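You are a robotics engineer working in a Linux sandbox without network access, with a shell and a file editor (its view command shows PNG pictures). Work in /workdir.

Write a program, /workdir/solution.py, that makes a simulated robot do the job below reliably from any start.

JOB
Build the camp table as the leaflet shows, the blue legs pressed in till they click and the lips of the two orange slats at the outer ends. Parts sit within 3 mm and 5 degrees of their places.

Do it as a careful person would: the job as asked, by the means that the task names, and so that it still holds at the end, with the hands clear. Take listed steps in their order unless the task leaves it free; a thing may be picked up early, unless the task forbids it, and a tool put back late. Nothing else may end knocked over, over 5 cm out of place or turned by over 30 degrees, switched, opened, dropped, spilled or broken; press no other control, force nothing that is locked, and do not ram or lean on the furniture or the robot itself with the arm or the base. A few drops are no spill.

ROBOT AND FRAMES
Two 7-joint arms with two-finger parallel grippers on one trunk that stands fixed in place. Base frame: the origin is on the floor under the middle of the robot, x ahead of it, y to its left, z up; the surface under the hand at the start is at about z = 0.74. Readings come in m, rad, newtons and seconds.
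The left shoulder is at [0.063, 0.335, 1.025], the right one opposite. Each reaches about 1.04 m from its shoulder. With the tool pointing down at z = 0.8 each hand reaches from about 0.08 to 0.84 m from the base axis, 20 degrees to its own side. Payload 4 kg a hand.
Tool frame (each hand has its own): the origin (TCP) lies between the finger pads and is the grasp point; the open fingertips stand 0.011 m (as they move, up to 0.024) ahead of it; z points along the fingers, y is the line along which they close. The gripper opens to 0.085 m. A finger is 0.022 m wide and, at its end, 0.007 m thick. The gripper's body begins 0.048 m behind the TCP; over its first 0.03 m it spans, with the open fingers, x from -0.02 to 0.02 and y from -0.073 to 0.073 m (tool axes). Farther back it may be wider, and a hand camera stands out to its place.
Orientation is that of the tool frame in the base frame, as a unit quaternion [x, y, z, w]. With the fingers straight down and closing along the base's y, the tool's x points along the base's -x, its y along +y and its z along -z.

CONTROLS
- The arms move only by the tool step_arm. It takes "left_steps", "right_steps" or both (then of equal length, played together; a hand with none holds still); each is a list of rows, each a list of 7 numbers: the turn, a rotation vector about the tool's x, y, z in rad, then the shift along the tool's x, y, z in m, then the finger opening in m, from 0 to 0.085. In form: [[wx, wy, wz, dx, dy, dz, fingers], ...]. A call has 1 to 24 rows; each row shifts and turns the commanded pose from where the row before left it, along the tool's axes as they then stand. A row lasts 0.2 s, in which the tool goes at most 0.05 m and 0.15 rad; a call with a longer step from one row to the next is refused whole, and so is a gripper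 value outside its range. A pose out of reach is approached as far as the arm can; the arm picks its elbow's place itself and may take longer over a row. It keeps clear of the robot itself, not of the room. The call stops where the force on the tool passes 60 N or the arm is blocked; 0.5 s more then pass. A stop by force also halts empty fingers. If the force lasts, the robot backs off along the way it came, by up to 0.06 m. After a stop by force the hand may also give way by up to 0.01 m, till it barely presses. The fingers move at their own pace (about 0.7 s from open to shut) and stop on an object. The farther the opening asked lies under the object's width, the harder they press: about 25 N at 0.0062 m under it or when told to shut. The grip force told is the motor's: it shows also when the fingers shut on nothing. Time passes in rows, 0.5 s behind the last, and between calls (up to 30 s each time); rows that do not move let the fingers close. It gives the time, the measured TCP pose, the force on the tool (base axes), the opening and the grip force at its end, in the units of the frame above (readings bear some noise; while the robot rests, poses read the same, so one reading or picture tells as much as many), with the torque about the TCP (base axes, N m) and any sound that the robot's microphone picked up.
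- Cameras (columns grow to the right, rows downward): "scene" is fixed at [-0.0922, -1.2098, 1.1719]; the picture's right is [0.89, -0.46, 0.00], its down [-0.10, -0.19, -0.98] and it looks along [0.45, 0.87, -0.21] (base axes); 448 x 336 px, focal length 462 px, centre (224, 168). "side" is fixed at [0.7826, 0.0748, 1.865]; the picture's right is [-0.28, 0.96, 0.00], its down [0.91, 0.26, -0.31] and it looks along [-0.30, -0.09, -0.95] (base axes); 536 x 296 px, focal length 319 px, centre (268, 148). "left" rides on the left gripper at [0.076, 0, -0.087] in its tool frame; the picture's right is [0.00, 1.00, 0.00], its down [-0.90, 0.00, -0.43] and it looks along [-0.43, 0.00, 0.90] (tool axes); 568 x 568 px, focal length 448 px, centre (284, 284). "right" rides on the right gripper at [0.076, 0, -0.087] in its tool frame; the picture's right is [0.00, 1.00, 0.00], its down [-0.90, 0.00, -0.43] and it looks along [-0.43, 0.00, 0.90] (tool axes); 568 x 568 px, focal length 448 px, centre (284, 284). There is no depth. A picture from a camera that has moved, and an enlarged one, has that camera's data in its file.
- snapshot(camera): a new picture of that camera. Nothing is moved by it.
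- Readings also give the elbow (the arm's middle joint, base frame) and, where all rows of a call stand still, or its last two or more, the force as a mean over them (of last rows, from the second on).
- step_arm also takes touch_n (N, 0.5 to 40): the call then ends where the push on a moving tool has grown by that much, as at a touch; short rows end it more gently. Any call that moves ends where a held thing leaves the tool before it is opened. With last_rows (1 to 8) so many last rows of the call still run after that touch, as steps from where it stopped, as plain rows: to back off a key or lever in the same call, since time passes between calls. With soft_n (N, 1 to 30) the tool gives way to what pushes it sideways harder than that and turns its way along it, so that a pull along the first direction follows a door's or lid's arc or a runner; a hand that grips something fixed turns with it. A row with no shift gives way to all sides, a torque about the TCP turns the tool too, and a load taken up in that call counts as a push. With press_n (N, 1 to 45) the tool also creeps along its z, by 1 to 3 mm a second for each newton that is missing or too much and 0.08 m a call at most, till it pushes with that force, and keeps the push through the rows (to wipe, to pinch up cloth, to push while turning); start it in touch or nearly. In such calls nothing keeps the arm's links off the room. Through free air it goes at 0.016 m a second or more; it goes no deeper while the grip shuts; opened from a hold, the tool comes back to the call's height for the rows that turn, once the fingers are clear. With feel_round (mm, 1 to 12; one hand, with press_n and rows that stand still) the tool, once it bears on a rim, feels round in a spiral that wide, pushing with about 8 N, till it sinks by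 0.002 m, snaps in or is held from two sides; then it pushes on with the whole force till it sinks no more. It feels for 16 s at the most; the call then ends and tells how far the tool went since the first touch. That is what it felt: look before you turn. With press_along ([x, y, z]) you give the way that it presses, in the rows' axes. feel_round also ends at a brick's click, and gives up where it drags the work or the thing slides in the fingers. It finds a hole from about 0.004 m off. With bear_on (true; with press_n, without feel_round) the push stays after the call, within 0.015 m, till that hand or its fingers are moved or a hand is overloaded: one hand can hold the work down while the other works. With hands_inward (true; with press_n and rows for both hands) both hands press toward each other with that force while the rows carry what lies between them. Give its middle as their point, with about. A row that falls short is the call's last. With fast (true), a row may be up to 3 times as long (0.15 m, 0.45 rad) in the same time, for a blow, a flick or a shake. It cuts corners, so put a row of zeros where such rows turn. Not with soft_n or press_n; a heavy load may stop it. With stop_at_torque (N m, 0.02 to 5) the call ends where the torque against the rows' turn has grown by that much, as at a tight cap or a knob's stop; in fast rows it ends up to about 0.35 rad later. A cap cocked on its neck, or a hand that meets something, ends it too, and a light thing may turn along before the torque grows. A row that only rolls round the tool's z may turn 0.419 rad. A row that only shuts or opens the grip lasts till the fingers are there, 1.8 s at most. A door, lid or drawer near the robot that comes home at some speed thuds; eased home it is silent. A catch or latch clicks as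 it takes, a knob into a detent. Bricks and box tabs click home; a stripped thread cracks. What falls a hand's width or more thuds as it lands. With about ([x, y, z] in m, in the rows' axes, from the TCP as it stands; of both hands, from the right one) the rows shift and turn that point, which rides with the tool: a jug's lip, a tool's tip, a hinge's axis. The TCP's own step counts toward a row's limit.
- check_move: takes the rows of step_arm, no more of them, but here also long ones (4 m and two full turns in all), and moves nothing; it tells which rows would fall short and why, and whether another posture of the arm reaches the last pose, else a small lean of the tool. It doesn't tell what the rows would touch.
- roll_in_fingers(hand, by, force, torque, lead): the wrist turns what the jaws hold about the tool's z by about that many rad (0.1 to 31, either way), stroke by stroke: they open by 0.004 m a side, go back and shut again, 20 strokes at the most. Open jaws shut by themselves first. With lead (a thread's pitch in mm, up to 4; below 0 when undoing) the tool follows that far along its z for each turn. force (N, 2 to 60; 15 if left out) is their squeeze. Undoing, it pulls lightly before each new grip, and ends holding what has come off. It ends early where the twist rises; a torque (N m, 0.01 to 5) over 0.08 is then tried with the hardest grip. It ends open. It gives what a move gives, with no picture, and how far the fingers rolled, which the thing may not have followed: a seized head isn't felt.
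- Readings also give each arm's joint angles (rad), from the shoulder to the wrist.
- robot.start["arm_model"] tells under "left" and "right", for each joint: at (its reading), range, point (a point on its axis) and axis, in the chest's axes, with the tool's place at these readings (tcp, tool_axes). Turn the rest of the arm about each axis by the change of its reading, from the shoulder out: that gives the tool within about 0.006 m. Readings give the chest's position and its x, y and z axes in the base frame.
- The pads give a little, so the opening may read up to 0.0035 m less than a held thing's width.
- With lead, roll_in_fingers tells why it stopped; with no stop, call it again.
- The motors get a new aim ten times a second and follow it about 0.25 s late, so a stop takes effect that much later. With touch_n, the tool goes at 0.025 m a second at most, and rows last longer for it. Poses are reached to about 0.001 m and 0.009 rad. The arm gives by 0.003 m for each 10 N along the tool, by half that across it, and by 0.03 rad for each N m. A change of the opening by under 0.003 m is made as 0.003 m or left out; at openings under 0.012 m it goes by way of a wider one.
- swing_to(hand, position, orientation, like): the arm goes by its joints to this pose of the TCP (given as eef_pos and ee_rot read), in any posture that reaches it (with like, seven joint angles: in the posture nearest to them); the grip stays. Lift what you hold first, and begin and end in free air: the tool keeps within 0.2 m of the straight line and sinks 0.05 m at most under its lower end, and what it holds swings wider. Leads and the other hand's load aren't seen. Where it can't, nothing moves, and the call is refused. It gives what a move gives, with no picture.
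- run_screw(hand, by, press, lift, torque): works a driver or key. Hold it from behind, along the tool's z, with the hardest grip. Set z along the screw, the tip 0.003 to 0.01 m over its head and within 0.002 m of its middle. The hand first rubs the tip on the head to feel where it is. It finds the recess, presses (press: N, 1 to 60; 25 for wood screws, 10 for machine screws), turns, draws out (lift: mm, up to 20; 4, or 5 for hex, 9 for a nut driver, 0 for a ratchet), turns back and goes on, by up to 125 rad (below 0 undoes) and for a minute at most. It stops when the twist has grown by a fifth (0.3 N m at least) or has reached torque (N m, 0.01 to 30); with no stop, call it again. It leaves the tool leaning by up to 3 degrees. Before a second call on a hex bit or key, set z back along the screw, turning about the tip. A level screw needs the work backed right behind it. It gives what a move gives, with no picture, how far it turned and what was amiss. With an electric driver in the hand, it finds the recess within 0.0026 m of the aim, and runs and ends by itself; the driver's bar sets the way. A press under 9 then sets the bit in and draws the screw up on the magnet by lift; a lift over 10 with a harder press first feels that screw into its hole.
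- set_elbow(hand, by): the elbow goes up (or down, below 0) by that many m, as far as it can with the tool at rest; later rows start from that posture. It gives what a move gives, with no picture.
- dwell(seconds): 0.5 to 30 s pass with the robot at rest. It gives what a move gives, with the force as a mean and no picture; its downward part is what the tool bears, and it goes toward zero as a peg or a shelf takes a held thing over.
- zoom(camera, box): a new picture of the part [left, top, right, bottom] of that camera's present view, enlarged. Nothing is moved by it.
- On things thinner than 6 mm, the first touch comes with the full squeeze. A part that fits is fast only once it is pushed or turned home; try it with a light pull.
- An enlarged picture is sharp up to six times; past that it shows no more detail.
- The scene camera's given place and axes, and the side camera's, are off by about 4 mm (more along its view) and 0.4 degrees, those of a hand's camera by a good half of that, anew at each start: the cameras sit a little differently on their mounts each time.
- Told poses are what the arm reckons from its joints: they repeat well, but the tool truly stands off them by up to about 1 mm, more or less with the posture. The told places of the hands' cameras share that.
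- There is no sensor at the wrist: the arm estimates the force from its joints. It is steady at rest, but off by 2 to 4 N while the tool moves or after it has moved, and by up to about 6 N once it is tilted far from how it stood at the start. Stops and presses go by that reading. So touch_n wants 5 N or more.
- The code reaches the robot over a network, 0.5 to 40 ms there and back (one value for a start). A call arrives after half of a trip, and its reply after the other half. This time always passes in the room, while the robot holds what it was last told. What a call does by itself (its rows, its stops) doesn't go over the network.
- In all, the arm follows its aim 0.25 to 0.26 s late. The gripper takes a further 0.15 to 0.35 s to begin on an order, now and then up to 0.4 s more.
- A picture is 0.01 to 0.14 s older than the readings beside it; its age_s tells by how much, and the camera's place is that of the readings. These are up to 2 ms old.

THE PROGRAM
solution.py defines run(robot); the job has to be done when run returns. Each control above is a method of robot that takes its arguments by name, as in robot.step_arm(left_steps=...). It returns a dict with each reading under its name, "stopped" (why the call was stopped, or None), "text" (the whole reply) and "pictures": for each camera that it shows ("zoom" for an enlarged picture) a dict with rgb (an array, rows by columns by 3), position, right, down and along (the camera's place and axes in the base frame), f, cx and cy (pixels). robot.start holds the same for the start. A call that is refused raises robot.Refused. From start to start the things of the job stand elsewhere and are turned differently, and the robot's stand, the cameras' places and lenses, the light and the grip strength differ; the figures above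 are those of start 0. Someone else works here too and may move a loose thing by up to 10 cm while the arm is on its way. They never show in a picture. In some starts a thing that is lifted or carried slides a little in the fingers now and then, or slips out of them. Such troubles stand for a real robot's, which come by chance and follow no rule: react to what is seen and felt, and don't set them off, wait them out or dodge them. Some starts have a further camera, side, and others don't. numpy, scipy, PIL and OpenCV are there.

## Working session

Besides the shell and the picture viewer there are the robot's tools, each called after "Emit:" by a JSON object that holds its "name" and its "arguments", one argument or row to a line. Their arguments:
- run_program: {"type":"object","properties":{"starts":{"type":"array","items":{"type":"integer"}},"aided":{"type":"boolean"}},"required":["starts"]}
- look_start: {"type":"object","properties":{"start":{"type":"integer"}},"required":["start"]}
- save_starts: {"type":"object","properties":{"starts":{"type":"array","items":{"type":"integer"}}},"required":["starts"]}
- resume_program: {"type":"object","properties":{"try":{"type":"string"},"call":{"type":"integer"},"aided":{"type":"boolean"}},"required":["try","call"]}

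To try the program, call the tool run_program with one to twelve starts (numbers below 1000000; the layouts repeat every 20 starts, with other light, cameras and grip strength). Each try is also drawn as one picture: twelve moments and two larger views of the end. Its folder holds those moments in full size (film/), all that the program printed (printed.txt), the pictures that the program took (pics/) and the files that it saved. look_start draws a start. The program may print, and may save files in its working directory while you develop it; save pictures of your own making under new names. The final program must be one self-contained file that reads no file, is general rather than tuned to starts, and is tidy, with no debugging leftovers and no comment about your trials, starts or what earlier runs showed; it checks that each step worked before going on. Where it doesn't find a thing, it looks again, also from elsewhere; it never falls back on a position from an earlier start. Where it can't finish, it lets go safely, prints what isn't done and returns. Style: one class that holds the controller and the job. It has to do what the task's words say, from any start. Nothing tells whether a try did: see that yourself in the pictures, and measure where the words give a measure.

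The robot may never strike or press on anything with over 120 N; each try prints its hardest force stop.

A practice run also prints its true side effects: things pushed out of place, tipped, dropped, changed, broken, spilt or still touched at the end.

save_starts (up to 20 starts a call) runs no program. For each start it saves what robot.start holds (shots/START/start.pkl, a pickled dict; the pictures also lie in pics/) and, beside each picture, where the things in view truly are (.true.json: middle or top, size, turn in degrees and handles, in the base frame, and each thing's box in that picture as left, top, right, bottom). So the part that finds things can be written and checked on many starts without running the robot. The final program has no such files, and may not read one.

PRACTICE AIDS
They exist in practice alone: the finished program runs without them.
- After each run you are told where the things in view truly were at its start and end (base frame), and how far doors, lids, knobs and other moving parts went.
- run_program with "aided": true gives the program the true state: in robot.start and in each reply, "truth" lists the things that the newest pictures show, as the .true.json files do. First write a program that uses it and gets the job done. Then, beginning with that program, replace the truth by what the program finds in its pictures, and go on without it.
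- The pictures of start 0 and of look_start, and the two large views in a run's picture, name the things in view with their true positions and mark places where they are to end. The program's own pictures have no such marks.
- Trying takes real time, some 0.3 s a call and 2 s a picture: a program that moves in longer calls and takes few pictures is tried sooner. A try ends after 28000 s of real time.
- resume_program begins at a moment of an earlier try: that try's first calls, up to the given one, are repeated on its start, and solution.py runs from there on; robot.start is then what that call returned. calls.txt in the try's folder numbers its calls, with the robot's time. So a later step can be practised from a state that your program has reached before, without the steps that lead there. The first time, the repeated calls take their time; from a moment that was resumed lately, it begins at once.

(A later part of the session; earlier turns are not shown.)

```bash
cd /workdir; cat src/b_vision.py src/c_plan.py
```

```text
# ---------------------------------------------------------------- pictures

def blurred(image, sigma):
    return cv2.GaussianBlur(image, (0, 0), sigma)


def camera_pose(picture):
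    pose = shift(*picture["position"])
    axes = np.array([picture[k] for k in ("right", "down", "along")], float).T
    pose[:3, :3] = Rotation.from_matrix(axes).as_matrix()
    return pose


def ramp(values, low, high):
    return np.clip((values - low) / (high - low), 0, 1)


def find_edges(rgb):
    """The colour gradients, their noise floor, and the sharp edges as doubled angles."""
    smooth = blurred(rgb, 0.8)
    gx, gy = (cv2.Sobel(smooth, cv2.CV_32F, dx, 1 - dx, scale=1 / 8) for dx in (1, 0))
    cos, sin = (gx * gx - gy * gy).mean(axis=2), (2 * gx * gy).mean(axis=2)
    slope = np.hypot(cos, sin) ** 0.5
    floor = 1.5 * np.median(slope) + 0.012 * blurred(rgb.mean(axis=2), 3) + 0.05
    ridge = np.maximum(slope - blurred(slope, 2.5), 0)
    strength = ridge ** 2 / (ridge ** 2 + floor ** 2) / (slope ** 2 + 1e-6)
    return np.dstack([gx, gy]), floor, np.dstack([cos * strength, sin * strength])


def find_paints(rgb):
    """How well each pixel suits each colour, with the mat taken as the white balance."""
    red, green, blue = np.moveaxis(np.log(blurred(rgb, 1.0) + 4), 2, 0)
    warmth, tint = red - blue, green - (red + blue) / 2
    mat = (warmth > -0.35) & (warmth < 0.08) & (tint > 0.05)
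    if mat.mean() > 0.03:
        warmth -= np.clip(np.median(warmth[mat]) + 0.10, -0.10, 0.10)
        tint -= np.clip(np.median(tint[mat]) - 0.10, -0.04, 0.04)
    warm, cold = ramp(warmth, 0.08, 0.20), ramp(warmth, -0.18, -0.38)
    greenish = ramp(tint, 0.025, 0.065)
    orange = ramp(tint / np.maximum(warmth, 0.1), 0.14, 0.05)
    return {"plain": (1 - warm) * (1 - greenish), "mat": (1 - warm) * greenish, "blue": cold,
            "warm": warm, "orange": warm * orange, "bamboo": warm * (1 - orange)}


def make_view(picture, pose, cover):
    """Prepares a picture taken from the camera pose; cover is what rides in front of it."""
    rgb = np.asarray(picture["rgb"], np.float32)
    gradient, floor, edges = find_edges(rgb)
    return SimpleNamespace(
        rgb=rgb, pose=pose, eye=pose[:3, 3], f=picture["f"], cover=cover,
        centre=np.array([picture["cx"], picture["cy"]]) - 0.5, size=np.array(rgb.shape[1::-1]),
        gradient=gradient, floor=floor, edges={0: edges}, paints=find_paints(rgb))


def edge_field(view, sigma):
    """Edge strength times the doubled edge angle's cosine and sine, spread by sigma."""
    if sigma not in view.edges:
        view.edges[sigma] = blurred(view.edges[0], sigma) * max(1.0, 0.85 * sigma)
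    return view.edges[sigma]


def project(view, points):
    local = (points - view.eye) @ view.pose[:3, :3]
    depth = np.maximum(local[..., 2], 1e-3)
    return local[..., :2] / depth[..., None] * view.f + view.centre, depth


def inside(view, pixels, margin=3):
    return ((pixels >= margin) & (pixels < view.size - 1 - margin)).all(axis=-1)


def sample(image, pixels):
    """Bilinear values at a two-dimensional array of pixels."""
    pixels = pixels.astype(np.float32)
    layers = np.atleast_3d(image)
    return np.dstack([cv2.remap(np.ascontiguousarray(layers[..., i:i + 3]), pixels, None,
                                cv2.INTER_LINEAR) for i in range(0, layers.shape[2], 3)])


def edge_points(thing, eye):
    """Points and tangents of a body's edges, with the outlines of its round solids."""
    shape = thing.shape
    samples = [(shape.points, shape.tangents)]
    seen_from = apply(inverse(thing.pose), eye)
    for (x, z0, r0), (_, z1, r1) in shape.cones:
        dx, dy = seen_from[0] - x, seen_from[1]
        ratio = (r0 + (r1 - r0) * (seen_from[2] - z0) / (z1 - z0)) / (np.hypot(dx, dy) + 1e-9)
        for side in (-1, 1) if abs(ratio) < 1 else ():
            a = np.arctan2(dy, dx) + side * np.arccos(ratio)
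            ends = [np.array([x + r * np.cos(a), r * np.sin(a), z]) for z, r in ((z0, r0), (z1, r1))]
            samples.append(line_points(*ends))
    return (apply(thing.pose, np.vstack([p for p, _ in samples])),
            np.vstack([t for _, t in samples]) @ thing.pose[:3, :3].T)


def in_sight(view, points, blockers):
    pixels = project(view, points)[0]
    seen = inside(view, pixels)
    for blocker in blockers:
        corners = project(view, apply(blocker.pose, blocker.shape.corners))[0]
        behind = seen & ((pixels > corners.min(axis=0)) & (pixels < corners.max(axis=0))).all(axis=1)
        if behind.any():
            seen[behind] = ~hidden(points[behind], view.eye, solids_of(blocker))
    return seen


def outline(view, bodies, others, frame):
    """The bodies' visible edge pixels, their normals, and how they move with the frame."""
    points, tangents = map(np.vstack, zip(*(edge_points(b, view.eye) for b in bodies)))
    seen = in_sight(view, points, [*bodies, *others, *view.cover])
    seen &= np.linalg.norm(np.cross(unit(points - view.eye), tangents), axis=1) > 0.25
    points, tangents = points[seen], tangents[seen]
    pixels, depth = project(view, points)
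    axes = view.pose[:3, :3].T
    lens = (view.f * axes[None, :2] - (pixels - view.centre)[:, :, None] * axes[2]) / depth[:, None, None]
    along = unit(np.einsum("nij,nj->ni", lens, tangents))
    lever = points - frame[:3, 3]
    motion = np.stack([np.broadcast_to(a, lever.shape) for a in frame[:3, :3].T]
                      + [np.cross(a, lever) for a in frame[:3, :3].T], axis=2)
    return SimpleNamespace(view=view, pixels=pixels, normals=along[:, ::-1] * (1, -1),
                           motion=lens @ motion)


def edge_agreement(trace, deltas, sigma):
    """Summed edge strength under an outline, for each trial motion."""
    pixels = trace.pixels + (deltas @ trace.motion.reshape(-1, 6).T).reshape(len(deltas), -1, 2)
    field = cv2.remap(edge_field(trace.view, sigma), pixels.astype(np.float32), None, cv2.INTER_LINEAR)
    nx, ny = trace.normals.T
    return np.clip(field[..., 0] * (nx * nx - ny * ny) + field[..., 1] * (2 * nx * ny), 0, 1).sum(axis=1)


def edge_offsets(trace, reach):
    """How far along each normal the nearest clear edge lies, and how clear it is."""
    steps = np.arange(-reach - 0.5, reach + 0.6, 0.5)
    gradient = sample(trace.view.gradient, trace.pixels[:, None] + steps[:, None] * trace.normals[:, None])
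    nx, ny = (n[:, None, None] for n in trace.normals.T)
    across = np.sqrt(((gradient[..., :3] * nx + gradient[..., 3:] * ny) ** 2).mean(axis=2))
    along = np.sqrt(((gradient[..., :3] * ny - gradient[..., 3:] * nx) ** 2).mean(axis=2))
    floor = 1.5 * sample(trace.view.floor, trace.pixels[:, None])[..., 0]
    middle, before, after = across[:, 1:-1], across[:, :-2], across[:, 2:]
    clear = np.maximum(middle - along[:, 1:-1], 0) ** 2
    clear = clear / (clear + floor ** 2) * ((middle >= before) & (middle > after))
    offset = steps[1:-1] + 0.25 * (after - before) / np.maximum(2 * middle - before - after, 1e-6)
    best = np.argmax(clear * np.exp(-0.5 * (steps[1:-1] / reach) ** 2), axis=1)
    rows = np.arange(len(best))
    return np.clip(offset[rows, best], -reach, reach), clear[rows, best]


def fit(bodies, views, spread, frame, others=()):
    """Finds the rigid motion that lays the bodies' edges on those in the views.

    spread gives the doubt about shift (mm) and turn (degrees) along the frame's
    axes. The result has the motion, the share of edge points that found an edge,
    and their number.
    """
    spread = np.maximum(spread, 1e-3) * np.repeat([MM, DEG], 3)
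    prior = np.diag(spread ** -2.0)
    random = np.random.default_rng(0)

    def motion(delta):
        return frame @ nudge(delta) @ inverse(frame)

    def traces(delta):
        placed = [body(b.shape, motion(delta) @ b.pose) for b in bodies]
        found = [outline(v, placed, others, frame @ shift(*delta[:3])) for v in views]
        return [t for t in found if len(t.pixels) >= 8]

    def across(found):
        return np.vstack([np.einsum("ni,nij->nj", t.normals, t.motion) for t in found])

    best, elite = np.zeros(6), np.zeros((1, 6))
    found = traces(best)
    if not found:
        return SimpleNamespace(motion=np.eye(4), share=0.0, count=0)
    doubt = np.sqrt(np.mean((across(found) * spread) ** 2) * 6)
    levels = [s for s in (6, 4, 2.5, 1.5) if s < 0.45 * doubt] + [1.0, 0.7]
    for index, sigma in enumerate(levels):
        slopes = across(found)
        scatter = np.linalg.inv(prior * 2 + slopes.T @ slopes / len(slopes) / (0.7 * sigma) ** 2)
        for repeat in range(2):
            if index == repeat == 0:
                trials = random.normal(size=(1500, 6)) * spread
            else:
                trials = (elite[random.integers(len(elite), size=300)]
                          + random.normal(size=(300, 6)) @ np.linalg.cholesky(scatter).T)
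            trials = np.vstack([elite, trials])
            score = sum(edge_agreement(t, trials - best, sigma) for t in found) / len(slopes)
            score -= 0.002 * ((trials / spread) ** 2).sum(axis=1)
            elite = trials[np.argsort(-score)[:max(6, 24 - 6 * index)]]
        best = elite[0]
        found = traces(best) or found
    for reach in (2.5, 2.0, 1.5):
        slopes = across(found)
        offset, clear = map(np.concatenate, zip(*(edge_offsets(t, reach) for t in found)))
        step = np.zeros(6)
        for _ in range(4):
            weight = 0.5 * clear / (1 + ((offset - slopes @ step) / 0.7) ** 2)
            step = np.linalg.solve(prior + (slopes.T * weight) @ slopes,
                                   (slopes.T * weight) @ offset - prior @ best)
        share = np.mean(clear * np.exp(-0.5 * (offset - slopes @ step) ** 2))
        best = best + step
        found = traces(best) or found
    return SimpleNamespace(motion=motion(best), share=share, count=len(slopes))


def paint_share(things, views, others=()):
    """The share of the bodies' visible surface that shows their colours."""
    values = []
    for thing, view in itertools.product(things, views):
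        shape = thing.shape
        skin, paints = shape.skin[:len(shape.paint):2], shape.paint[::2]
        seen = in_sight(view, apply(thing.pose, skin), [*things, *others, *view.cover])
        within = skin * ((0.4, 0.4, 1) if "blue" in paints else (0.97, 0.7, 0.8))
        for paint in set(paints[seen]):
            pixels = project(view, apply(thing.pose, within[seen & (paints == paint)]))[0]
            values.append(sample(view.paints[paint], pixels[:, None]).ravel())
    return float(np.concatenate(values).mean()) if values else 0.0


# ---------------------------------------------------------------- searching

CELL = 3 * MM


def uncovered(view, blockers):
    """A mask of the pixels that neither the fingers nor the blockers take up."""
    mask = np.ones(view.size[::-1], np.uint8)
    for thing in [*view.cover, *blockers]:
        for corners in thing.shape.solids:
            pixels, depth = project(view, apply(thing.pose, corners))
            if depth.min() > 0.01:
                cv2.fillConvexPoly(mask, cv2.convexHull(np.round(pixels).astype(np.int32)), 0)
    return cv2.erode(mask, np.ones((5, 5), np.uint8)).astype(np.float32)


def make_chart(views, area, height, blockers=()):
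    """Paints and edges of all views, laid on the level plane at that height.

    area is (x0, x1, y0, y1); rows run along y and columns along x.
    """
    size = [int((high - low) / CELL) for low, high in (area[:2], area[2:])]
    x, y = np.meshgrid(*(low + (np.arange(2 * n) - 0.5) * CELL / 2 for low, n in zip(area[::2], size)))
    total, layers = 1e-3, {}
    for view in views:
        pixels = project(view, np.dstack([x, y, np.full_like(x, height)]))[0].astype(np.float32)
        weight = sample(uncovered(view, blockers), pixels)[..., 0] * inside(view, pixels)
        rgb = cv2.remap(view.rgb, pixels, None, cv2.INTER_LINEAR, borderMode=cv2.BORDER_REFLECT)
        cos, sin = np.moveaxis(find_edges(rgb)[2], 2, 0)
        values = {name: sample(paint, pixels)[..., 0] for name, paint in view.paints.items()}
        for name, value in {**values, "cos": cos, "sin": sin}.items():
            layers[name] = layers.get(name, 0) + value * weight
        total = total + weight
    layers = {name: cv2.resize((layer / total).astype(np.float32), size, interpolation=cv2.INTER_AREA)
              for name, layer in layers.items()}
    return SimpleNamespace(layers=layers, origin=np.array(area[::2]))


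def stencil(boxes, rings=(), around=8, contrast=1.0):
    """Sample points (mm) of a plan view: weights for the paint, and edges with directions."""
    boxes = np.array(boxes, float)
    low, high = boxes[:, ::2].min(axis=0) - around, boxes[:, 1::2].max(axis=0) + around
    grid = np.stack(np.meshgrid(*map(np.arange, low, high + 1, (2, 2))), axis=2).reshape(-1, 2)
    outside = np.maximum(boxes[:, ::2] - grid[:, None], grid[:, None] - boxes[:, 1::2]).max(axis=2).min(axis=1)
    within, beside = outside < -1, (outside > 2) & (outside <= around)
    samples = [ring_points((x, 0, radius), 24) for x, radius in rings]
    for x0, x1, y0, y1 in boxes:
        corners = np.array([(x0, y0, 0), (x1, y0, 0), (x1, y1, 0), (x0, y1, 0)])
        samples += [line_points(corners[i - 1], corners[i], 1.0, 60) for i in range(4)]
    tangents = np.vstack([t for _, t in samples])
    return SimpleNamespace(
        area=grid * MM, weights=within / within.sum() - contrast * beside / beside.sum(),
        edge=np.vstack([p for p, _ in samples])[:, :2] * MM,
        normals=np.arctan2(tangents[:, 0], -tangents[:, 1]))


SLAT_STENCIL = stencil([(-95, 95, -19, 19)], [(-70, 4.6), (70, 4.6)], contrast=0.3)
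STENCILS = {
    "spine": (stencil([(-114, -25, -9, 9), (-25, 25, -19, 19), (25, 114, -9, 9)]), "plain"),
    "skid": (stencil([(-82, 82, -10, 10)], [(-70, 8.5), (70, 8.5)], around=12), "plain"),
    "rail": (stencil([(-146, 146, -9, 9)], around=12), "plain"),
    "leg": (stencil([(-37, 37, -7, 7)]), "blue"),
    "bamboo": (SLAT_STENCIL, "warm"), "orange": (SLAT_STENCIL, "warm"),
    "leaflet": (stencil([(0, 30, -210, 210)], around=14, contrast=1.5), "plain")}


def splat(points, weights, yaw):
    half = int(np.linalg.norm(points, axis=1).max() / CELL) + 1
    cells = np.round(points @ turn("z", yaw)[:2, :2].T / CELL).astype(int) + half
    kernel = np.zeros((2 * half + 1, 2 * half + 1), np.float32)
    np.add.at(kernel, (cells[:, 1], cells[:, 0]), weights)
    return kernel


def peaks(score, count, least):
    rows, columns = np.nonzero((score == ndimage.maximum_filter(score, 9)) & (score > least))
    order = np.argsort(-score[rows, columns])[:count]
    return zip(rows[order], columns[order])


def match(chart, kind, count, yaws=np.arange(-90, 90, 3) * DEG):
    """The likeliest (x, y, yaw) of a lying thing of that kind."""
    shape, paint = STENCILS[kind]
    layers = [chart.layers[paint]] + [blurred(chart.layers[k], 0.7) for k in ("cos", "sin")]
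    scores = []
    for yaw in yaws:
        doubled = 2 * (shape.normals + yaw)
        kernels = [splat(shape.area, shape.weights, yaw)]
        kernels += [splat(shape.edge, 4 * f(doubled) / len(doubled), yaw) for f in (np.cos, np.sin)]
        scores.append(sum(cv2.filter2D(layer, -1, kernel, borderType=cv2.BORDER_CONSTANT)
                          for layer, kernel in zip(layers, kernels)))
    best, score = np.argmax(scores, axis=0), np.max(scores, axis=0)
    return [(*(chart.origin + CELL * np.array([column, row])), yaws[best[row, column]])
            for row, column in peaks(score, count, 0.5)]


def match_standing(views, area, foot, blockers, count):
    """The likeliest (x, y) of upright legs whose feet are at that height."""
    x, y = np.meshgrid(np.arange(*area[:2], CELL), np.arange(*area[2:], CELL))
    total, votes = 0.0, 0.5
    for view in views:
        mask = uncovered(view, blockers)
        for height in np.arange(0.03, 0.095, 0.01):
            pixels = project(view, np.dstack([x, y, np.full_like(x, foot + height)]))[0]
            shown = view.paints["plain"] * 0.5 + view.paints["blue"] * (height < 0.074)
            total = total + sample(shown * mask, pixels)[..., 0]
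            votes = votes + sample(mask, pixels)[..., 0]
    score = blurred(total / votes, 1.0)
    return [(x[cell], y[cell]) for cell in peaks(score, count, 0.45)]


def share_within(points, thing):
    """The share of the points that lie in a body's bounding box."""
    local, corners = apply(inverse(thing.pose), points), thing.shape.corners
    return ((local > corners.min(axis=0) - 3 * MM) & (local < corners.max(axis=0) + 3 * MM)).all(axis=1).mean()


# ---------------------------------------------------------------- reach and grasps

UPPER_ARM, FOREARM, WRIST_TO_TCP = 0.421, 0.314, 0.3095
NEAREST, FARTHEST = 0.262, 0.722     # from shoulder to wrist
HALF_TURN = turn("z", np.pi)


def wrist(tool):
    return tool[:3, 3] - WRIST_TO_TCP * tool[:3, 2]


def strain(shoulder, tool):
    """How awkward a tool pose is for an arm with its elbow up; infinite out of reach."""
    to_wrist = wrist(tool) - shoulder
    span = np.linalg.norm(to_wrist)
    if not NEAREST <= span <= FARTHEST + 0.006 or to_wrist[0] < 0.1:
        return np.inf
    out = to_wrist / span
    ahead = (span ** 2 + FOREARM ** 2 - UPPER_ARM ** 2) / (2 * span * FOREARM)
    forearm = ahead * out - np.sqrt(1 - ahead ** 2) * unit(UP - out[2] * out)
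    bend = np.arccos(forearm @ tool[:3, 2])
    roll = abs(np.arctan2(forearm @ tool[:3, 1], forearm @ tool[:3, 0]))
    if not 0.25 < bend < 1.95 or roll > 2.98:
        return np.inf
    return (0.2 * roll + 3 * ramp(roll, 2.4, 3.0) + 2 * ramp(span, 0.68, 0.73)
            + 2 * ramp(span, 0.29, 0.25) + 2 * ramp(bend, 0.5, 0.25))


def within_reach(shoulder, tool):
    """The pose, shifted level toward or away from the shoulder as far as the arm needs."""
    to_wrist = wrist(tool) - shoulder
    flat = np.hypot(*to_wrist[:2])
    limits = np.sqrt(np.maximum(np.array([NEAREST + 0.01, FARTHEST]) ** 2 - to_wrist[2] ** 2, 0.02))
    return moved(tool, (*(to_wrist[:2] * (np.clip(flat, *limits) / flat - 1)), 0))


def between(shoulder, start, goal, step, turn_step=0.13):
    """Poses from start to goal; the hand turns the way that keeps the wrist off its stop."""
    def split(tool):
        axis = np.cross(tool[:3, 2], UP)
        swing = unit(axis) * np.arctan2(np.linalg.norm(axis), -tool[2, 2])
        upright = nudge([0, 0, 0, *-swing]) @ tool
        bearing = np.arctan2(*(wrist(tool) - shoulder)[1::-1])
        return np.r_[tool[:3, 3], swing, bearing + wrap(heading(upright) - bearing)]

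    a, b = split(start), split(goal)
    if angle_between(start, goal) < 0.3:
        b[6] = a[6] + wrap(b[6] - a[6])
    change = b - a
    count = int(max(np.linalg.norm(change[:3]) / step,
                    (np.linalg.norm(change[3:6]) + abs(change[6])) / turn_step)) + 1
    poses = []
    for c in a + change * np.arange(1, count + 1)[:, None] / count:
        poses.append(shift(*c[:3]) @ nudge([0, 0, 0, *c[3:6]]) @ pointing_down((0, 0, 0), c[6]))
    return poses


def grasp(tool, width, cost, spare=0.020):
    """A way to hold a part: the tool's pose in the part's frame, and the opening to come with."""
    return SimpleNamespace(tool=tool, width=width, opening=width + spare, cost=cost)


def bar_grasps(frame, places, leans):
    """Grasps across a bar along the frame's x; places are (x, width, depth under the axis, cost)."""
    found = []
    for (x, width, depth, cost), lean, yaw in itertools.product(places, leans, (0, np.pi)):
        tip, angle = fingertip(width * MM), lean * DEG
        lowest = (tip - 5.1 * MM) * np.cos(angle) + 6 * MM * abs(np.sin(angle)) + 4.9 * MM
        tool = pointing_down((-(tip - 8 * MM) * np.sin(angle), 0, lowest - depth * MM), 0, angle)
        for spare, squeeze in ((0.020, 0), (0.008, 1.5)):
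            found.append(grasp(frame @ shift(x * MM) @ turn("z", yaw) @ tool, width * MM,
                               cost + squeeze + abs(lean) / 25, spare))
    return found


def quarter_turns(pose):
    """How many quarter turns about its long axis a part lies from upright."""
    return int(np.round(np.arctan2(-pose[2, 1], pose[2, 2]) / (np.pi / 2))) % 4


@lru_cache(maxsize=None)
def grasps_from(kind, quarters):
    """The grasps of a long part from the side that is up after so many quarter turns."""
    sideways, leans = quarters % 2, (0, -15, 15, -30, 30, -42, 42)
    if kind == "spine":
        places = [(0, 24 if sideways else 44, 8, 0)] + [(x, 18, 7, 1.5) for x in (-60, -42, 42, 60)]
    elif kind == "skid":
        places = [(x, 22 if sideways else 18, 8, abs(x) / 40) for x in (-42, -32, 32, 42)]
    elif kind == "rail":
        places = [(x, 18, 5.5, (x / 50) ** 2) for x in range(-84, 85, 21) if x % 42 or not sideways]
    elif sideways:
        places = [(x, 12, 0, abs(x) / 40) for x in (-40, 0, 40)]
    else:
        places, leans = [(x, 38, 0, abs(x) / 20) for x in (-40, -20, 0, 20, 40)], (0, -12, 12)
    return bar_grasps(turn("x", quarters * np.pi / 2), places, leans)


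@lru_cache(maxsize=None)
def leg_grasps(standing):
    if standing:
        return [grasp(pointing_down((0, 0, 0.059), yaw * DEG, lean * DEG), 0.014, abs(lean) / 15)
                for yaw in range(0, 360, 30) for lean in (0, -12, 12, -24, 24, 36)]
    lying = [g for roll in (0, np.pi) for g in bar_grasps(
        turn("z", roll) @ turn("y", -np.pi / 2), [(55, 14, 4.5, 0)], (-55, -45, 45, 55))]
    return [g for g in lying if g.tool[2, 2] < 0]


def grasps_of(part):
    if part.kind == "leg":
        return leg_grasps(part.pose[2, 2] > 0.8)
    return grasps_from(part.kind, quarter_turns(part.pose))


def alike(kind):
    """The turns of a part that leave it looking the same."""
    if kind == "leg":
        return [turn("z", yaw * DEG) for yaw in range(0, 360, 30)]
    if kind == "orange":
        return [np.eye(4)]
    rolls = (0, np.pi) if kind in ("spine", "bamboo") else (0,)
    return [turn("x", roll) @ flip for roll in rolls for flip in (np.eye(4), HALF_TURN)]


def ways_to_lie(kind):
    """A part's turns in which it can lie along x."""
    if kind == "leg":
        return [flip @ shift(-0.037) @ turn("y", np.pi / 2) for flip in (np.eye(4), HALF_TURN)]
    rolls = {"spine": (0, 1), "bamboo": (0,), "orange": (0, 2)}.get(kind, (0, 1, 2, 3))
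    flips = (np.eye(4), HALF_TURN) if kind == "orange" else (np.eye(4),)
    return [flip @ turn("x", roll * np.pi / 2) for roll in rolls for flip in flips]


def spanning(a, b):
    """The upright frame midway between two points, its x from a to b."""
    return shift(*(a + b) / 2) @ turn("z", np.arctan2(*(b - a)[1::-1]))


def misfit(kind, pose, goal):
    """A part's shift from its goal in the goal's axes, and its turn from it."""
    offset = (inverse(goal) @ pose)[:3, 3]
    if kind == "leg":
        return offset, np.arccos(min(1.0, pose[:3, 2] @ goal[:3, 2]))
    return offset, min(angle_between(pose @ same, goal) for same in alike(kind))


def parents(key):
    """The slots whose parts carry the part of this slot."""
    kind, index = key
    if kind == "spine":
        return []
    if kind == "skid":
        return [("spine", 0)]
    if kind == "leg":
        return [("skid", index[0])]
    if kind == "rail":
        return [("leg", (side, index)) for side in (-1, 1)]
    return [("rail", -1), ("rail", 1)]


class Setback(Exception):
    """Something is not as expected, so the scene has to be looked over again."""
```

```bash
cd /workdir; sed -n 1,520p src/d_builder.py
```

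```text
class TableBuilder:
    """The controller of both arms, and the job."""

    KIT = {"bamboo": 5, "orange": 2, "leg": 4, "rail": 2, "spine": 1, "skid": 2}
    AREA = (0.15, 1.05, -0.72, 0.72)
    LOOKOUTS = [("right", 0.42, -0.30), ("right", 0.66, -0.30), ("left", 0.42, 0.34),
                ("left", 0.66, 0.34), ("left", 0.66, 0.02), ("left", 0.42, 0.02)]
    FURTHER_LOOKOUTS = [("right", 0.54, -0.50), ("right", 0.72, -0.45), ("right", 0.54, -0.14),
                        ("right", 0.38, -0.10), ("left", 0.54, 0.18), ("left", 0.72, 0.48)]
    MOST_SETBACKS = 14

    def __init__(self, robot):
        self.robot = robot
        self.reading = robot.start
        chest = np.array(robot.start["chest position"])
        self.shoulder = {"left": chest + (0.063, 0.335, 0), "right": chest + (0.063, -0.335, 0)}
        self.aim = {hand: self.tool(hand) for hand in HANDS}
        self.opening = dict.fromkeys(HANDS, 0.085)
        self.held = dict.fromkeys(HANDS)
        self.told_mount, self.mount = {}, {}
        self.table = self.mat = self.site = None
        self.parts, self.fixtures = [], []
        self.slots = {key: None for key in (
            [("spine", 0), ("skid", 1), ("skid", -1)]
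            + [("leg", (side, end)) for side in (1, -1) for end in (1, -1)]
            + [("rail", -1), ("rail", 1)]
            + [("bamboo", peg) for peg in (0, 1, 2, -1, -2)] + [("orange", 3), ("orange", -3)])}

    # ------------------------------------------------------------ moving

    def tool(self, hand):
        pose = shift(*self.reading[hand + "_eef_pos"])
        pose[:3, :3] = Rotation.from_quat(self.reading[hand + "_ee_rot"]).as_matrix()
        return pose

    def force(self, hand):
        return np.array(self.reading[hand + "_contact_force"])

    def play(self, paths, **guard):
        """Leads the hands along equally long lists of poses; tells if nothing stopped them."""
        for first in range(0, max(map(len, paths.values())), 24):
            rows, aims = {}, dict(self.aim)
            for hand, path in paths.items():
                rows[hand + "_steps"] = []
                for pose in path[first:first + 24]:
                    step = inverse(aims[hand]) @ pose
                    row = [*Rotation.from_matrix(step[:3, :3]).as_rotvec(), *step[:3, 3], self.opening[hand]]
                    rows[hand + "_steps"].append([float(value) for value in row])
                    aims[hand] = pose
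            self.reading = self.robot.step_arm(**rows, **guard)
            stopped = self.reading["stopped"]
            self.aim = {h: self.tool(h) if stopped and h in paths else aims[h] for h in HANDS}
            self.check_holds()
            if stopped:
                return False
        return True

    def check_holds(self):
        for hand, part in self.held.items():
            if part and self.reading[hand + "_opening"] < part.width - 0.005:
                self.held[hand] = None
                self.forget(part)
                raise Setback(f"the {part.kind} left the {hand} hand")

    def move(self, hand, goal, step=0.045, **guard):
        return self.play({hand: between(self.shoulder[hand], self.aim[hand], goal, step)}, **guard)

    def glide(self, hand, goal, step=0.045):
        """A straight move through free air, which has to arrive."""
        for _ in range(3):
            if not self.move(hand, goal, step):
                break
            tool = self.tool(hand)
            if distance(tool, goal) < 0.003 and angle_between(tool, goal) < 0.025:
                return
            if np.linalg.norm(self.force(hand)) > 12:
                break
            self.aim[hand] = tool
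        raise Setback(f"the {hand} hand did not get through")

    def set_fingers(self, hand, opening):
        self.opening[hand] = float(np.clip(opening, 0, 0.085))
        self.play({hand: [self.aim[hand]]})

    def relax(self, hand, direction):
        """Takes back the part of the command that only presses along the direction."""
        lag = (self.tool(hand) - self.aim[hand])[:3, 3] @ direction
        self.move(hand, moved(self.aim[hand], lag * direction), 0.01)

    def bear_down(self, hand, newtons, until_click=False):
        """Presses straight down in small steps; tells if a click was heard."""
        clicked = self.heard_click()
        for _ in range(16):
            missing = newtons - self.force(hand)[2]
            if missing < 1.5 or (clicked and until_click):
                break
            moving = self.move(hand, moved(self.aim[hand], -np.clip(missing / 2, 2, 4) * MM * UP))
            clicked |= self.heard_click()
            if not moving:
                break
        return clicked

    def heard_click(self):
        return any(word in str(self.reading.get("heard")) for word in ("snap", "click"))

    # ------------------------------------------------------------ room to move

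    def obstacles(self, hand, without=()):
        """Everything the hand has to keep clear of."""
        other = HANDS[hand == "left"]
        things = [p for p in self.parts if not any(p is w for w in (*without, self.held[hand]))]
        things += [body(hand_shape(self.width_mm(other)), self.aim[other])]
        return things + self.fixtures

    def width_mm(self, hand):
        return int(round(self.reading[hand + "_opening"] / MM))

    @staticmethod
    def clearance(points, things, beyond=0.04):
        """How far the points stay from the things, told up to a limit."""
        least = beyond
        for thing in things:
            local = apply(inverse(thing.pose), points)
            low, high = thing.shape.corners.min(axis=0), thing.shape.corners.max(axis=0)
            near = ((local > low - least) & (local < high + least)).all(axis=1)
            if near.any():
                least = min(least, gap(points[near], solids_of(thing)))
            if least <= 0:
                break
        return least

    def hand_points(self, hand):
        """The hand and its load, in the tool's frame."""
        part = self.held[hand]
        width = self.width_mm(hand) if part else max(self.width_mm(hand), round(self.opening[hand] / MM))
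        points = hand_shape(width).skin
        return np.vstack([points, apply(part.grip, part.shape.skin)]) if part else points

    def travel(self, hand, goal):
        """Takes the hand to a pose in free air, over whatever stands in between."""
        shoulder, start = self.shoulder[hand], self.aim[hand]
        points, things = self.hand_points(hand), self.obstacles(hand)
        ends = min(self.clearance(apply(pose, points), things) for pose in (start, goal))
        routes = []
        for height in np.arange(min(start[2, 3], goal[2, 3]), 1.13, 0.03):
            for back in (0, 0.08):
                vias = [within_reach(shoulder, moved(p, (-back, 0, max(0, height - p[2, 3]))))
                        for p in (start, goal)]
                stops = [start, *vias, goal]
                legs = [between(shoulder, a, b, 0.04) for a, b in zip(stops, stops[1:])
                        if distance(a, b) + angle_between(a, b) > 1e-5] or [[goal]]
                across = between(shoulder, *vias, 0.02, 0.1)
                upright = between(shoulder, start, vias[0], 0.02) + between(shoulder, vias[1], goal, 0.02)
                margin = min(self.clearance(apply(p, points), things) - need
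                             for poses, need in ((across, 0.018), (upright, min(ends, 0.008) - 0.001))
                             for p in poses)
                routes.append((min(margin, 0), -len(routes), [p for leg in legs for p in leg + leg[-1:]]))
                if margin >= 0:
                    break
            if routes[-1][0] >= 0:
                break
        if not self.play({hand: max(routes)[2][:-1]}):
            raise Setback(f"the {hand} hand was stopped on its way")
        if distance(self.tool(hand), goal) > 0.003 or angle_between(self.tool(hand), goal) > 0.025:
            self.aim[hand] = self.tool(hand)
            self.glide(hand, goal)

    def rest_pose(self, hand):
        side = 1 if hand == "left" else -1
        return pointing_down((0.36, side * 0.52, 1.02), side * 0.3)

    def park(self, hand):
        if distance(self.aim[hand], self.rest_pose(hand)) > 0.02:
            self.travel(hand, self.rest_pose(hand))

    def make_way_for(self, hand):
        self.park(HANDS[hand == "left"])

    def unwind(self, hand):
        """Swings the arm into the elbow-up posture that all other moves start from."""
        goal = pointing_down((0.42, self.shoulder[hand][1], 1.10), 0)
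        self.reading = self.robot.swing_to(
            hand=hand, position=goal[:3, 3].tolist(), like=[0, 0.2, 0, 1.6, 0, 1.3, 0],
            orientation=Rotation.from_matrix(goal[:3, :3]).as_quat().tolist())
        self.aim[hand] = goal if distance(self.tool(hand), goal) < 0.003 else self.tool(hand)

    # ------------------------------------------------------------ looking

    def snapshot(self, hand):
        self.reading = self.robot.snapshot(camera=hand)
        return self.reading["pictures"][hand]

    def view_from(self, hand, picture, width_mm):
        tool = camera_pose(picture) @ inverse(self.told_mount[hand])
        view = make_view(picture, tool @ self.mount[hand], [body(fingers_shape(width_mm), tool)])
        view.tool = tool
        return view

    def look(self, hand):
        """A view from the hand; it also tells anew how the hand holds its part."""
        picture = self.snapshot(hand)
        view = self.view_from(hand, picture, self.width_mm(hand))
        self.check_holds()
        part = self.held[hand]
        if part:
            part.pose = view.tool @ part.grip
            contact = view.tool @ shift(z=0 if part.kind == "leg" else 0.016)
            if not any(self.locate([part], [view], spread, contact)
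                       for spread in ((2, 0.4, 1.5, 0.5, 2, 0.5), (8, 0.6, 5, 1, 10, 1))):
                raise Setback(f"the {part.kind} is not seen in the {hand} hand")
            part.grip = inverse(view.tool) @ part.pose
            view.cover.append(body(part.shape, part.pose))
        return view

    def calibrate(self, hand, pictures, tools):
        """Finds how the camera truly sits on the hand, from the finger pads in its pictures."""
        mounts = [inverse(tool) @ camera_pose(picture) for tool, picture in zip(tools, pictures)]
        told = shift(*np.mean([m[:3, 3] for m in mounts], axis=0))
        told[:3, :3] = Rotation.from_matrix([m[:3, :3] for m in mounts]).mean().as_matrix()
        result = fit([body(pads_shape(self.reading[hand + "_opening"] / MM), np.eye(4))],
                     [make_view(picture, told, []) for picture in pictures],
                     (1.6, 1.6, 2.6, 0.25, 0.25, 0.25), told)
        self.told_mount[hand] = told
        self.mount[hand] = inverse(result.motion) @ told if result.share > 0.35 else told

    def survey(self, lookouts):
        """Views straight down from high over the table."""
        views = []
        for hand in HANDS[::-1]:
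            pictures, tools = [], []
            for x, y in (spot[1:] for spot in lookouts if spot[0] == hand):
                if abs(y) < 0.2:
                    self.make_way_for(hand)
                self.opening[hand] = 0.085
                self.travel(hand, within_reach(self.shoulder[hand], pointing_down((x, y, 1.10), 0, 25 * DEG)))
                pictures.append(self.snapshot(hand))
                tools.append(self.tool(hand))
            if pictures and hand not in self.mount:
                self.calibrate(hand, pictures, tools)
            views += [self.view_from(hand, picture, 85) for picture in pictures]
        return views

    def measure(self, things, views, spread, frame=None):
        """Fits the things as one rigid group and judges how well they suit the views."""
        others = [p for p in self.parts + self.fixtures
                  if not any(p is t for t in (*things, *self.held.values()))]
        result = fit(things, views, spread, level(things[0].pose) if frame is None else frame, others)
        result.poses = [result.motion @ thing.pose for thing in things]
        placed = [body(thing.shape, pose) for thing, pose in zip(things, result.poses)]
        result.paint = paint_share(placed, views, others)
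        result.good = result.count >= 25 and result.share > 0.27 and result.paint > 0.45
        result.evidence = result.count * (result.share - 0.25) * result.paint
        return result

    def locate(self, things, views, spread, frame=None):
        """Corrects the things' poses from the views; tells if they were seen."""
        result = self.measure(things, views, spread, frame)
        if result.good:
            for thing, pose in zip(things, result.poses):
                thing.pose = pose
        return result.good

    # ------------------------------------------------------------ finding things

    def forget(self, part):
        self.parts = [p for p in self.parts if p is not part]
        self.slots = {key: None if p is part else p for key, p in self.slots.items()}

    def built(self):
        return [part for part in self.slots.values() if part]

    def loose(self, *kinds):
        taken = self.built() + list(self.held.values())
        return [p for p in self.parts if p.kind in kinds and not any(p is t for t in taken)]

    def missing(self, kind):
        return self.KIT[kind] - sum(part.kind == kind for part in self.parts)

    def find_mat(self, views):
        top = self.table + MAT_THICKNESS
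        chart = make_chart(views, self.AREA, top)
        mask = cv2.morphologyEx((chart.layers["mat"] > 0.5).astype(np.uint8), cv2.MORPH_OPEN, np.ones((3, 3)))
        labels, count = ndimage.label(cv2.morphologyEx(mask, cv2.MORPH_CLOSE, np.ones((7, 7))))
        if not count:
            raise Setback("the mat is not seen")
        rows, columns = np.nonzero(labels == 1 + np.argmax(np.bincount(labels.ravel())[1:]))
        centre, size, angle = cv2.minAreaRect(np.c_[columns, rows].astype(np.float32))
        if size[0] > size[1]:
            size, angle = size[::-1], angle + 90
        pose = shift(*(chart.origin + CELL * np.array(centre)), top) @ turn("z", wrap(angle * DEG, np.pi))
        half = (np.array(size) + 1) * CELL / 2 / MM
        self.mat = body(make_shape([block(*half, (-MAT_THICKNESS / MM, 0))], spacing=1), pose)
        result = fit([self.mat], views, (2, 2, 0, 0, 0, 0.3), pose)
        self.mat.pose = result.motion @ pose

    def find_leaflet(self, views):
        chart = make_chart(views, self.AREA, self.table + 0.01)
        options = []
        for x, y, yaw in match(chart, "leaflet", 3, np.arange(-60, 61, 3) * DEG):
            pose = shift(x, y, self.table) @ turn("z", yaw)
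            result = fit([body(LEAFLET, pose)], views, (12, 15, 0, 0, 0, 2), pose)
            options.append((result.share * (result.count > 50), result.motion @ pose))
            if options[-1][0] > 0.4:
                return body(LEAFLET, options[-1][1])
        return None

    def relief(self, things):
        """A height map of the table, the mat and the things."""
        size = [int((high - low) / CELL) for low, high in (self.AREA[2:], self.AREA[:2])]
        heights = np.full(size, self.table, np.float32)
        solids = [apply(thing.pose, corners) for thing in [self.mat, *things] for corners in thing.shape.solids]
        for corners in sorted(solids, key=lambda c: c[:, 2].max()):
            cells = np.round((corners[:, :2] - self.AREA[::2]) / CELL).astype(np.int32)
            cv2.fillConvexPoly(heights, cv2.convexHull(cells), float(corners[:, 2].max()))
        return heights

    def read_map(self, chart, points):
        cells = np.round((points[..., :2] - self.AREA[::2]) / CELL).astype(int)
        return chart[np.clip(cells[..., 1], 0, len(chart) - 1), np.clip(cells[..., 0], 0, chart.shape[1] - 1)]

    def resting(self, kind, frame, way, relief):
        """The pose in which a part, lying that way in the level frame, comes to rest."""
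        shape, options = SHAPES[kind], []
        rolls = (0, -8, 8, -14, 14) if kind == "orange" else (0,)
        for pitch, roll in itertools.product(np.arange(-15, 16), rolls):
            pose = frame @ turn("y", pitch * DEG) @ turn("x", roll * DEG)
            points = apply(pose @ way, shape.skin)
            rise = (self.read_map(relief, points) - points[:, 2]).max()
            options.append((rise + 1e-5 * (abs(pitch) + abs(roll)), moved(pose @ way, rise * UP)))
        return min(options, key=lambda option: option[0])[1]

    def candidates(self, kind, views, raised):
        """For each place where a part of that kind may be: the poses it may have there."""
        top, count = self.mat.pose[2, 3], self.missing(kind) + 3
        blockers = self.parts + [f for f in self.fixtures if f.shape is LEAFLET]
        places = []
        if kind == "leg" and not raised:
            places += [[shift(x, y, top + CUP_HEIGHT)]
                       for x, y in match_standing(views, self.AREA, top + CUP_HEIGHT, blockers, count + 4)]
        if kind in ("bamboo", "orange"):
            count += self.missing("bamboo") + self.missing("orange") - self.missing(kind)
        relief = self.relief([t for t in self.fixtures + self.parts * (raised > 0) if t.shape is not LEAFLET])
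        chart = make_chart(views, self.AREA, top + (0.01 if kind == "leg" else 0.019) + raised, blockers)
        for x, y, yaw in match(chart, kind, count):
            frame = shift(x, y, top) @ turn("z", yaw)
            places.append([self.resting(kind, frame, way, relief) for way in ways_to_lie(kind)])
        return places

    def search(self, kind, views, raised=0.0):
        """Adds the parts of that kind that the views show and the model lacks."""
        found = []
        for poses in self.candidates(kind, views, raised):
            options = []
            for pose in poses:
                part = SimpleNamespace(kind=kind, shape=SHAPES[kind], pose=pose)
                if paint_share([part], views) > 0.25:
                    frame, spread = self.doubt(part, 5, raised > 0)
                    options.append(self.measure([part], views, spread, frame))
            found += sorted((r for r in options if r.good), key=lambda r: -r.evidence)[:1]
        for result in sorted(found, key=lambda r: -r.share * r.paint):
            part = SimpleNamespace(kind=kind, shape=SHAPES[kind], pose=result.poses[0])
            points = apply(part.pose, part.shape.skin)
            if self.missing(kind) and all(share_within(points, other) < 0.3 for other in self.parts):
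                self.parts.append(part)

    def doubt(self, part, mm, perched=False):
        """A frame, and how far a loose part may be off along its axes."""
        if part.kind == "leg" and part.pose[2, 2] > 0.8:
            return part.pose, (mm, mm, 1.5, 0.6, 0.6, 0)
        axis = part.pose[:3, 2 if part.kind == "leg" else 0]
        middle = apply(part.pose, np.array([0, 0, 0.04 * (part.kind == "leg")]))
        flat = np.abs(part.pose[2, :3]).max() > np.cos(2 * DEG) and not perched
        roll, pitch = (0.5, 0.5) if flat else (5, 2)
        return spanning(middle - axis, middle + axis), (
            mm, mm, mm * (1.6 if perched else 0.7), roll * (part.kind != "leg"), pitch, 0.4 * mm)

    def find_parts(self, views, heights=(0.0,)):
        for raised, kind in itertools.product(heights, ("orange", "bamboo", "leg", "rail", "spine", "skid")):
            if self.missing(kind):
                self.search(kind, views, raised)

    def explore(self):
        """The first look round: the mat, the leaflet, the parts and what they are stored in."""
        self.table, self.mat, self.parts, self.fixtures = 0.74, None, [], []
        views = self.survey(self.LOOKOUTS)
        self.find_mat(views)
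        leaflet = self.find_leaflet(views)
        if not leaflet:
            views += self.survey(self.FURTHER_LOOKOUTS)
            leaflet = self.find_leaflet(views)
        self.fixtures = [leaflet] * bool(leaflet)
        self.find_parts(views)
        if any(map(self.missing, self.KIT)):
            self.find_parts(views + self.survey(self.FURTHER_LOOKOUTS))
        slats = self.loose("bamboo", "orange")
        if not slats:
            raise Setback("no slat is seen")
        top = np.median([slat.pose[2, 3] for slat in slats]) - 0.006 - RACK_HEIGHT
        self.table, self.mat.pose[2, 3] = top - MAT_THICKNESS, top
        for part in slats + [leg for leg in self.loose("leg") if leg.pose[2, 2] > 0.8]:
            stored = shift(*part.pose[:2, 3], top) @ turn("z", heading(self.mat.pose))
            self.fixtures.append(body(CUP if part.kind == "leg" else RACK, stored))

    def review(self):
        """Looks the whole scene over again: what is built, and where the other parts lie."""
        for part in self.loose(*self.KIT):
            self.forget(part)
        views = self.survey(self.LOOKOUTS)
        if self.built():
            self.locate(self.built(), views, (5, 5, 1, 0, 0, 2))
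        for key, part in list(self.slots.items()):
            if part:
                result = self.measure([part], views, (2, 2, 1.5, 0.5, 0.5, 1))
                if result.good:
                    part.pose = result.poses[0]
                elif result.count > 150:
                    self.forget(part)
        self.find_parts(views)
        if any(map(self.missing, self.KIT)):
            self.find_parts(views, (0.015, 0.10))
        if any(map(self.missing, self.KIT)):
            self.find_parts(views + self.survey(self.FURTHER_LOOKOUTS), (0.0, 0.015, 0.10, 0.06))
        self.take_stock()

    def take_stock(self):
        """Counts as built just those parts that sit in their places."""
        for key, part in self.slots.items():
            self.slots[key] = None
            if key[0] == "spine":
                self.slots[key] = part or next((s for s in self.loose("spine") if self.bears_skid(s)), None)
            elif all(self.slots[parent] for parent in parents(key)):
                for option in [part] if part else self.loose(key[0]):
                    if self.sits(option, key, 2.0):
                        self.slots[key] = option
            if self.slots[key] and not part:
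                self.seat(self.slots[key], key)

    def bears_skid(self, spine):
        return any(distance(skid, spine.pose @ shift(side * SKID_AT)) < 0.012
                   for side in (-1, 1) for skid in (p.pose for p in self.parts if p.kind == "skid"))

    # ------------------------------------------------------------ places

    def goal(self, key):
        """Where the part of that slot belongs, going by the parts that carry it."""
        kind, index = key
        carriers = [self.slots[parent].pose for parent in parents(key)]
        if kind == "spine":
            return self.site
        if kind == "skid":
            return carriers[0] @ shift(index * SKID_AT) @ turn("z", -np.pi / 2)
        if kind == "leg":
            return carriers[0] @ shift(index[1] * SOCKET_AT, 0, LEG_FOOT)
        if kind == "rail":
            return spanning(*(apply(leg, RAIL_OVER_FOOT * UP) for leg in carriers))
        pegs = [apply(rail, np.array([index * PEG_PITCH, 0, SLAT_OVER_RAIL])) for rail in carriers]
        return spanning(*pegs[::-1] if index < 0 else pegs)

    def sits(self, part, key, lenience=1.0):
        offset, angle = misfit(part.kind, part.pose, self.goal(key))
        slack = (1.5, 8, 2) if part.kind == "skid" else (1.5, 1.5, 2)
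        return (np.abs(offset) < lenience * MM * np.array(slack)).all() and angle < (
            5 if part.kind == "skid" else 2 * lenience) * DEG

    def seat(self, part, key):
        """Enters a part as built, its pose named the same way round as its goal."""
        goal = self.goal(key)
        yaw = heading(goal) if part.kind == "leg" else heading(goal) + wrap(heading(part.pose) - heading(goal), np.pi)
        part.pose = shift(*part.pose[:2, 3], goal[2, 3]) @ turn("z", yaw)
        self.slots[key] = part

    def room(self, things):
        """A map of the distance to the things and to the mat's edge."""
        free = np.abs(self.relief(things) - self.mat.pose[2, 3]) < MM
        return cv2.distanceTransform(free.astype(np.uint8), cv2.DIST_L2, 5) * CELL

    def room_at(self, room, points, yaw):
        """Places all over the mat, and the room that the points would have at each."""
        rows, columns = np.nonzero(self.room([]) > 0.01)
        places = np.c_[columns, rows] * CELL + self.AREA[::2]
        return places, self.read_map(room, places[:, None] + points[:, :2] @ turn("z", yaw)[:2, :2].T).min(axis=1)

    def choose_site(self):
        """The spine's place: clear of racks and mat edges, then of loose parts, then handy."""
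        yaw = heading(self.mat.pose) + np.pi / 2
        fixed = self.fixtures + self.loose("bamboo", "orange", "leg")
        places, hard = self.room_at(self.room(fixed), SITE.skin, yaw)
        lying = self.relief(self.loose("rail", "skid")) - self.relief([]) < MM
        _, soft = self.room_at(cv2.distanceTransform(lying.astype(np.uint8), cv2.DIST_L2, 5) * CELL, SITE.skin, yaw)
        score = 10 * np.minimum(hard, 0.016) + np.minimum(soft, 0.04) - 0.15 * np.abs(places[:, 0] - 0.45)
        best = places[score > score.max() - 1e-4].mean(axis=0)
        self.site = shift(*best, self.mat.pose[2, 3] + 0.012) @ turn("z", yaw)

    def spare_places(self, part, way):
        """Roomy poses on the mat, off the site, for a part that lies that way."""
        others = [p for p in self.parts if p is not part]
        room = self.room(others + self.fixtures + [body(SITE, self.site)])
        points = apply(way, part.shape.skin)
        plan = np.unique(np.round(points[:, :2] / 0.008), axis=0) * 0.008
        options = []
        for yaw in heading(self.mat.pose) + np.arange(0, 360, 30) * DEG:
            places, margin = self.room_at(room, plan, yaw)
            score = np.minimum(margin, 0.035) - 0.02 * np.linalg.norm(places - self.site[:2, 3], axis=1)
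            for side in (-1, 1):
                best = np.argmax(score + 0.01 * side * np.sign(places[:, 1] - self.site[1, 3]))
                if margin[best] > 0.004:
                    pose = shift(*places[best], self.mat.pose[2, 3] - points[:, 2].min()) @ turn("z", yaw) @ way
                    options.append((-score[best], len(options), pose))
        return [pose for *_, pose in sorted(options)]

    # ------------------------------------------------------------ planning grasps

    def crowding(self, hand, part, tool, opening, things):
        """A cost for the lack of room round the hand at a pose and just behind it."""
        points = hand_shape(round(opening / MM)).skin
        points = apply(tool, np.vstack([points, points - (0, 0, 0.02)]))
        floor = min(points[:, 2].min() - self.table, self.clearance(points, [self.mat]))
        room = self.clearance(points, [t for t in things if t is not part], 0.008)
        return np.inf if min(floor, room) < 0.0004 else 4 * float(ramp(room, 0.007, 0.0))
```

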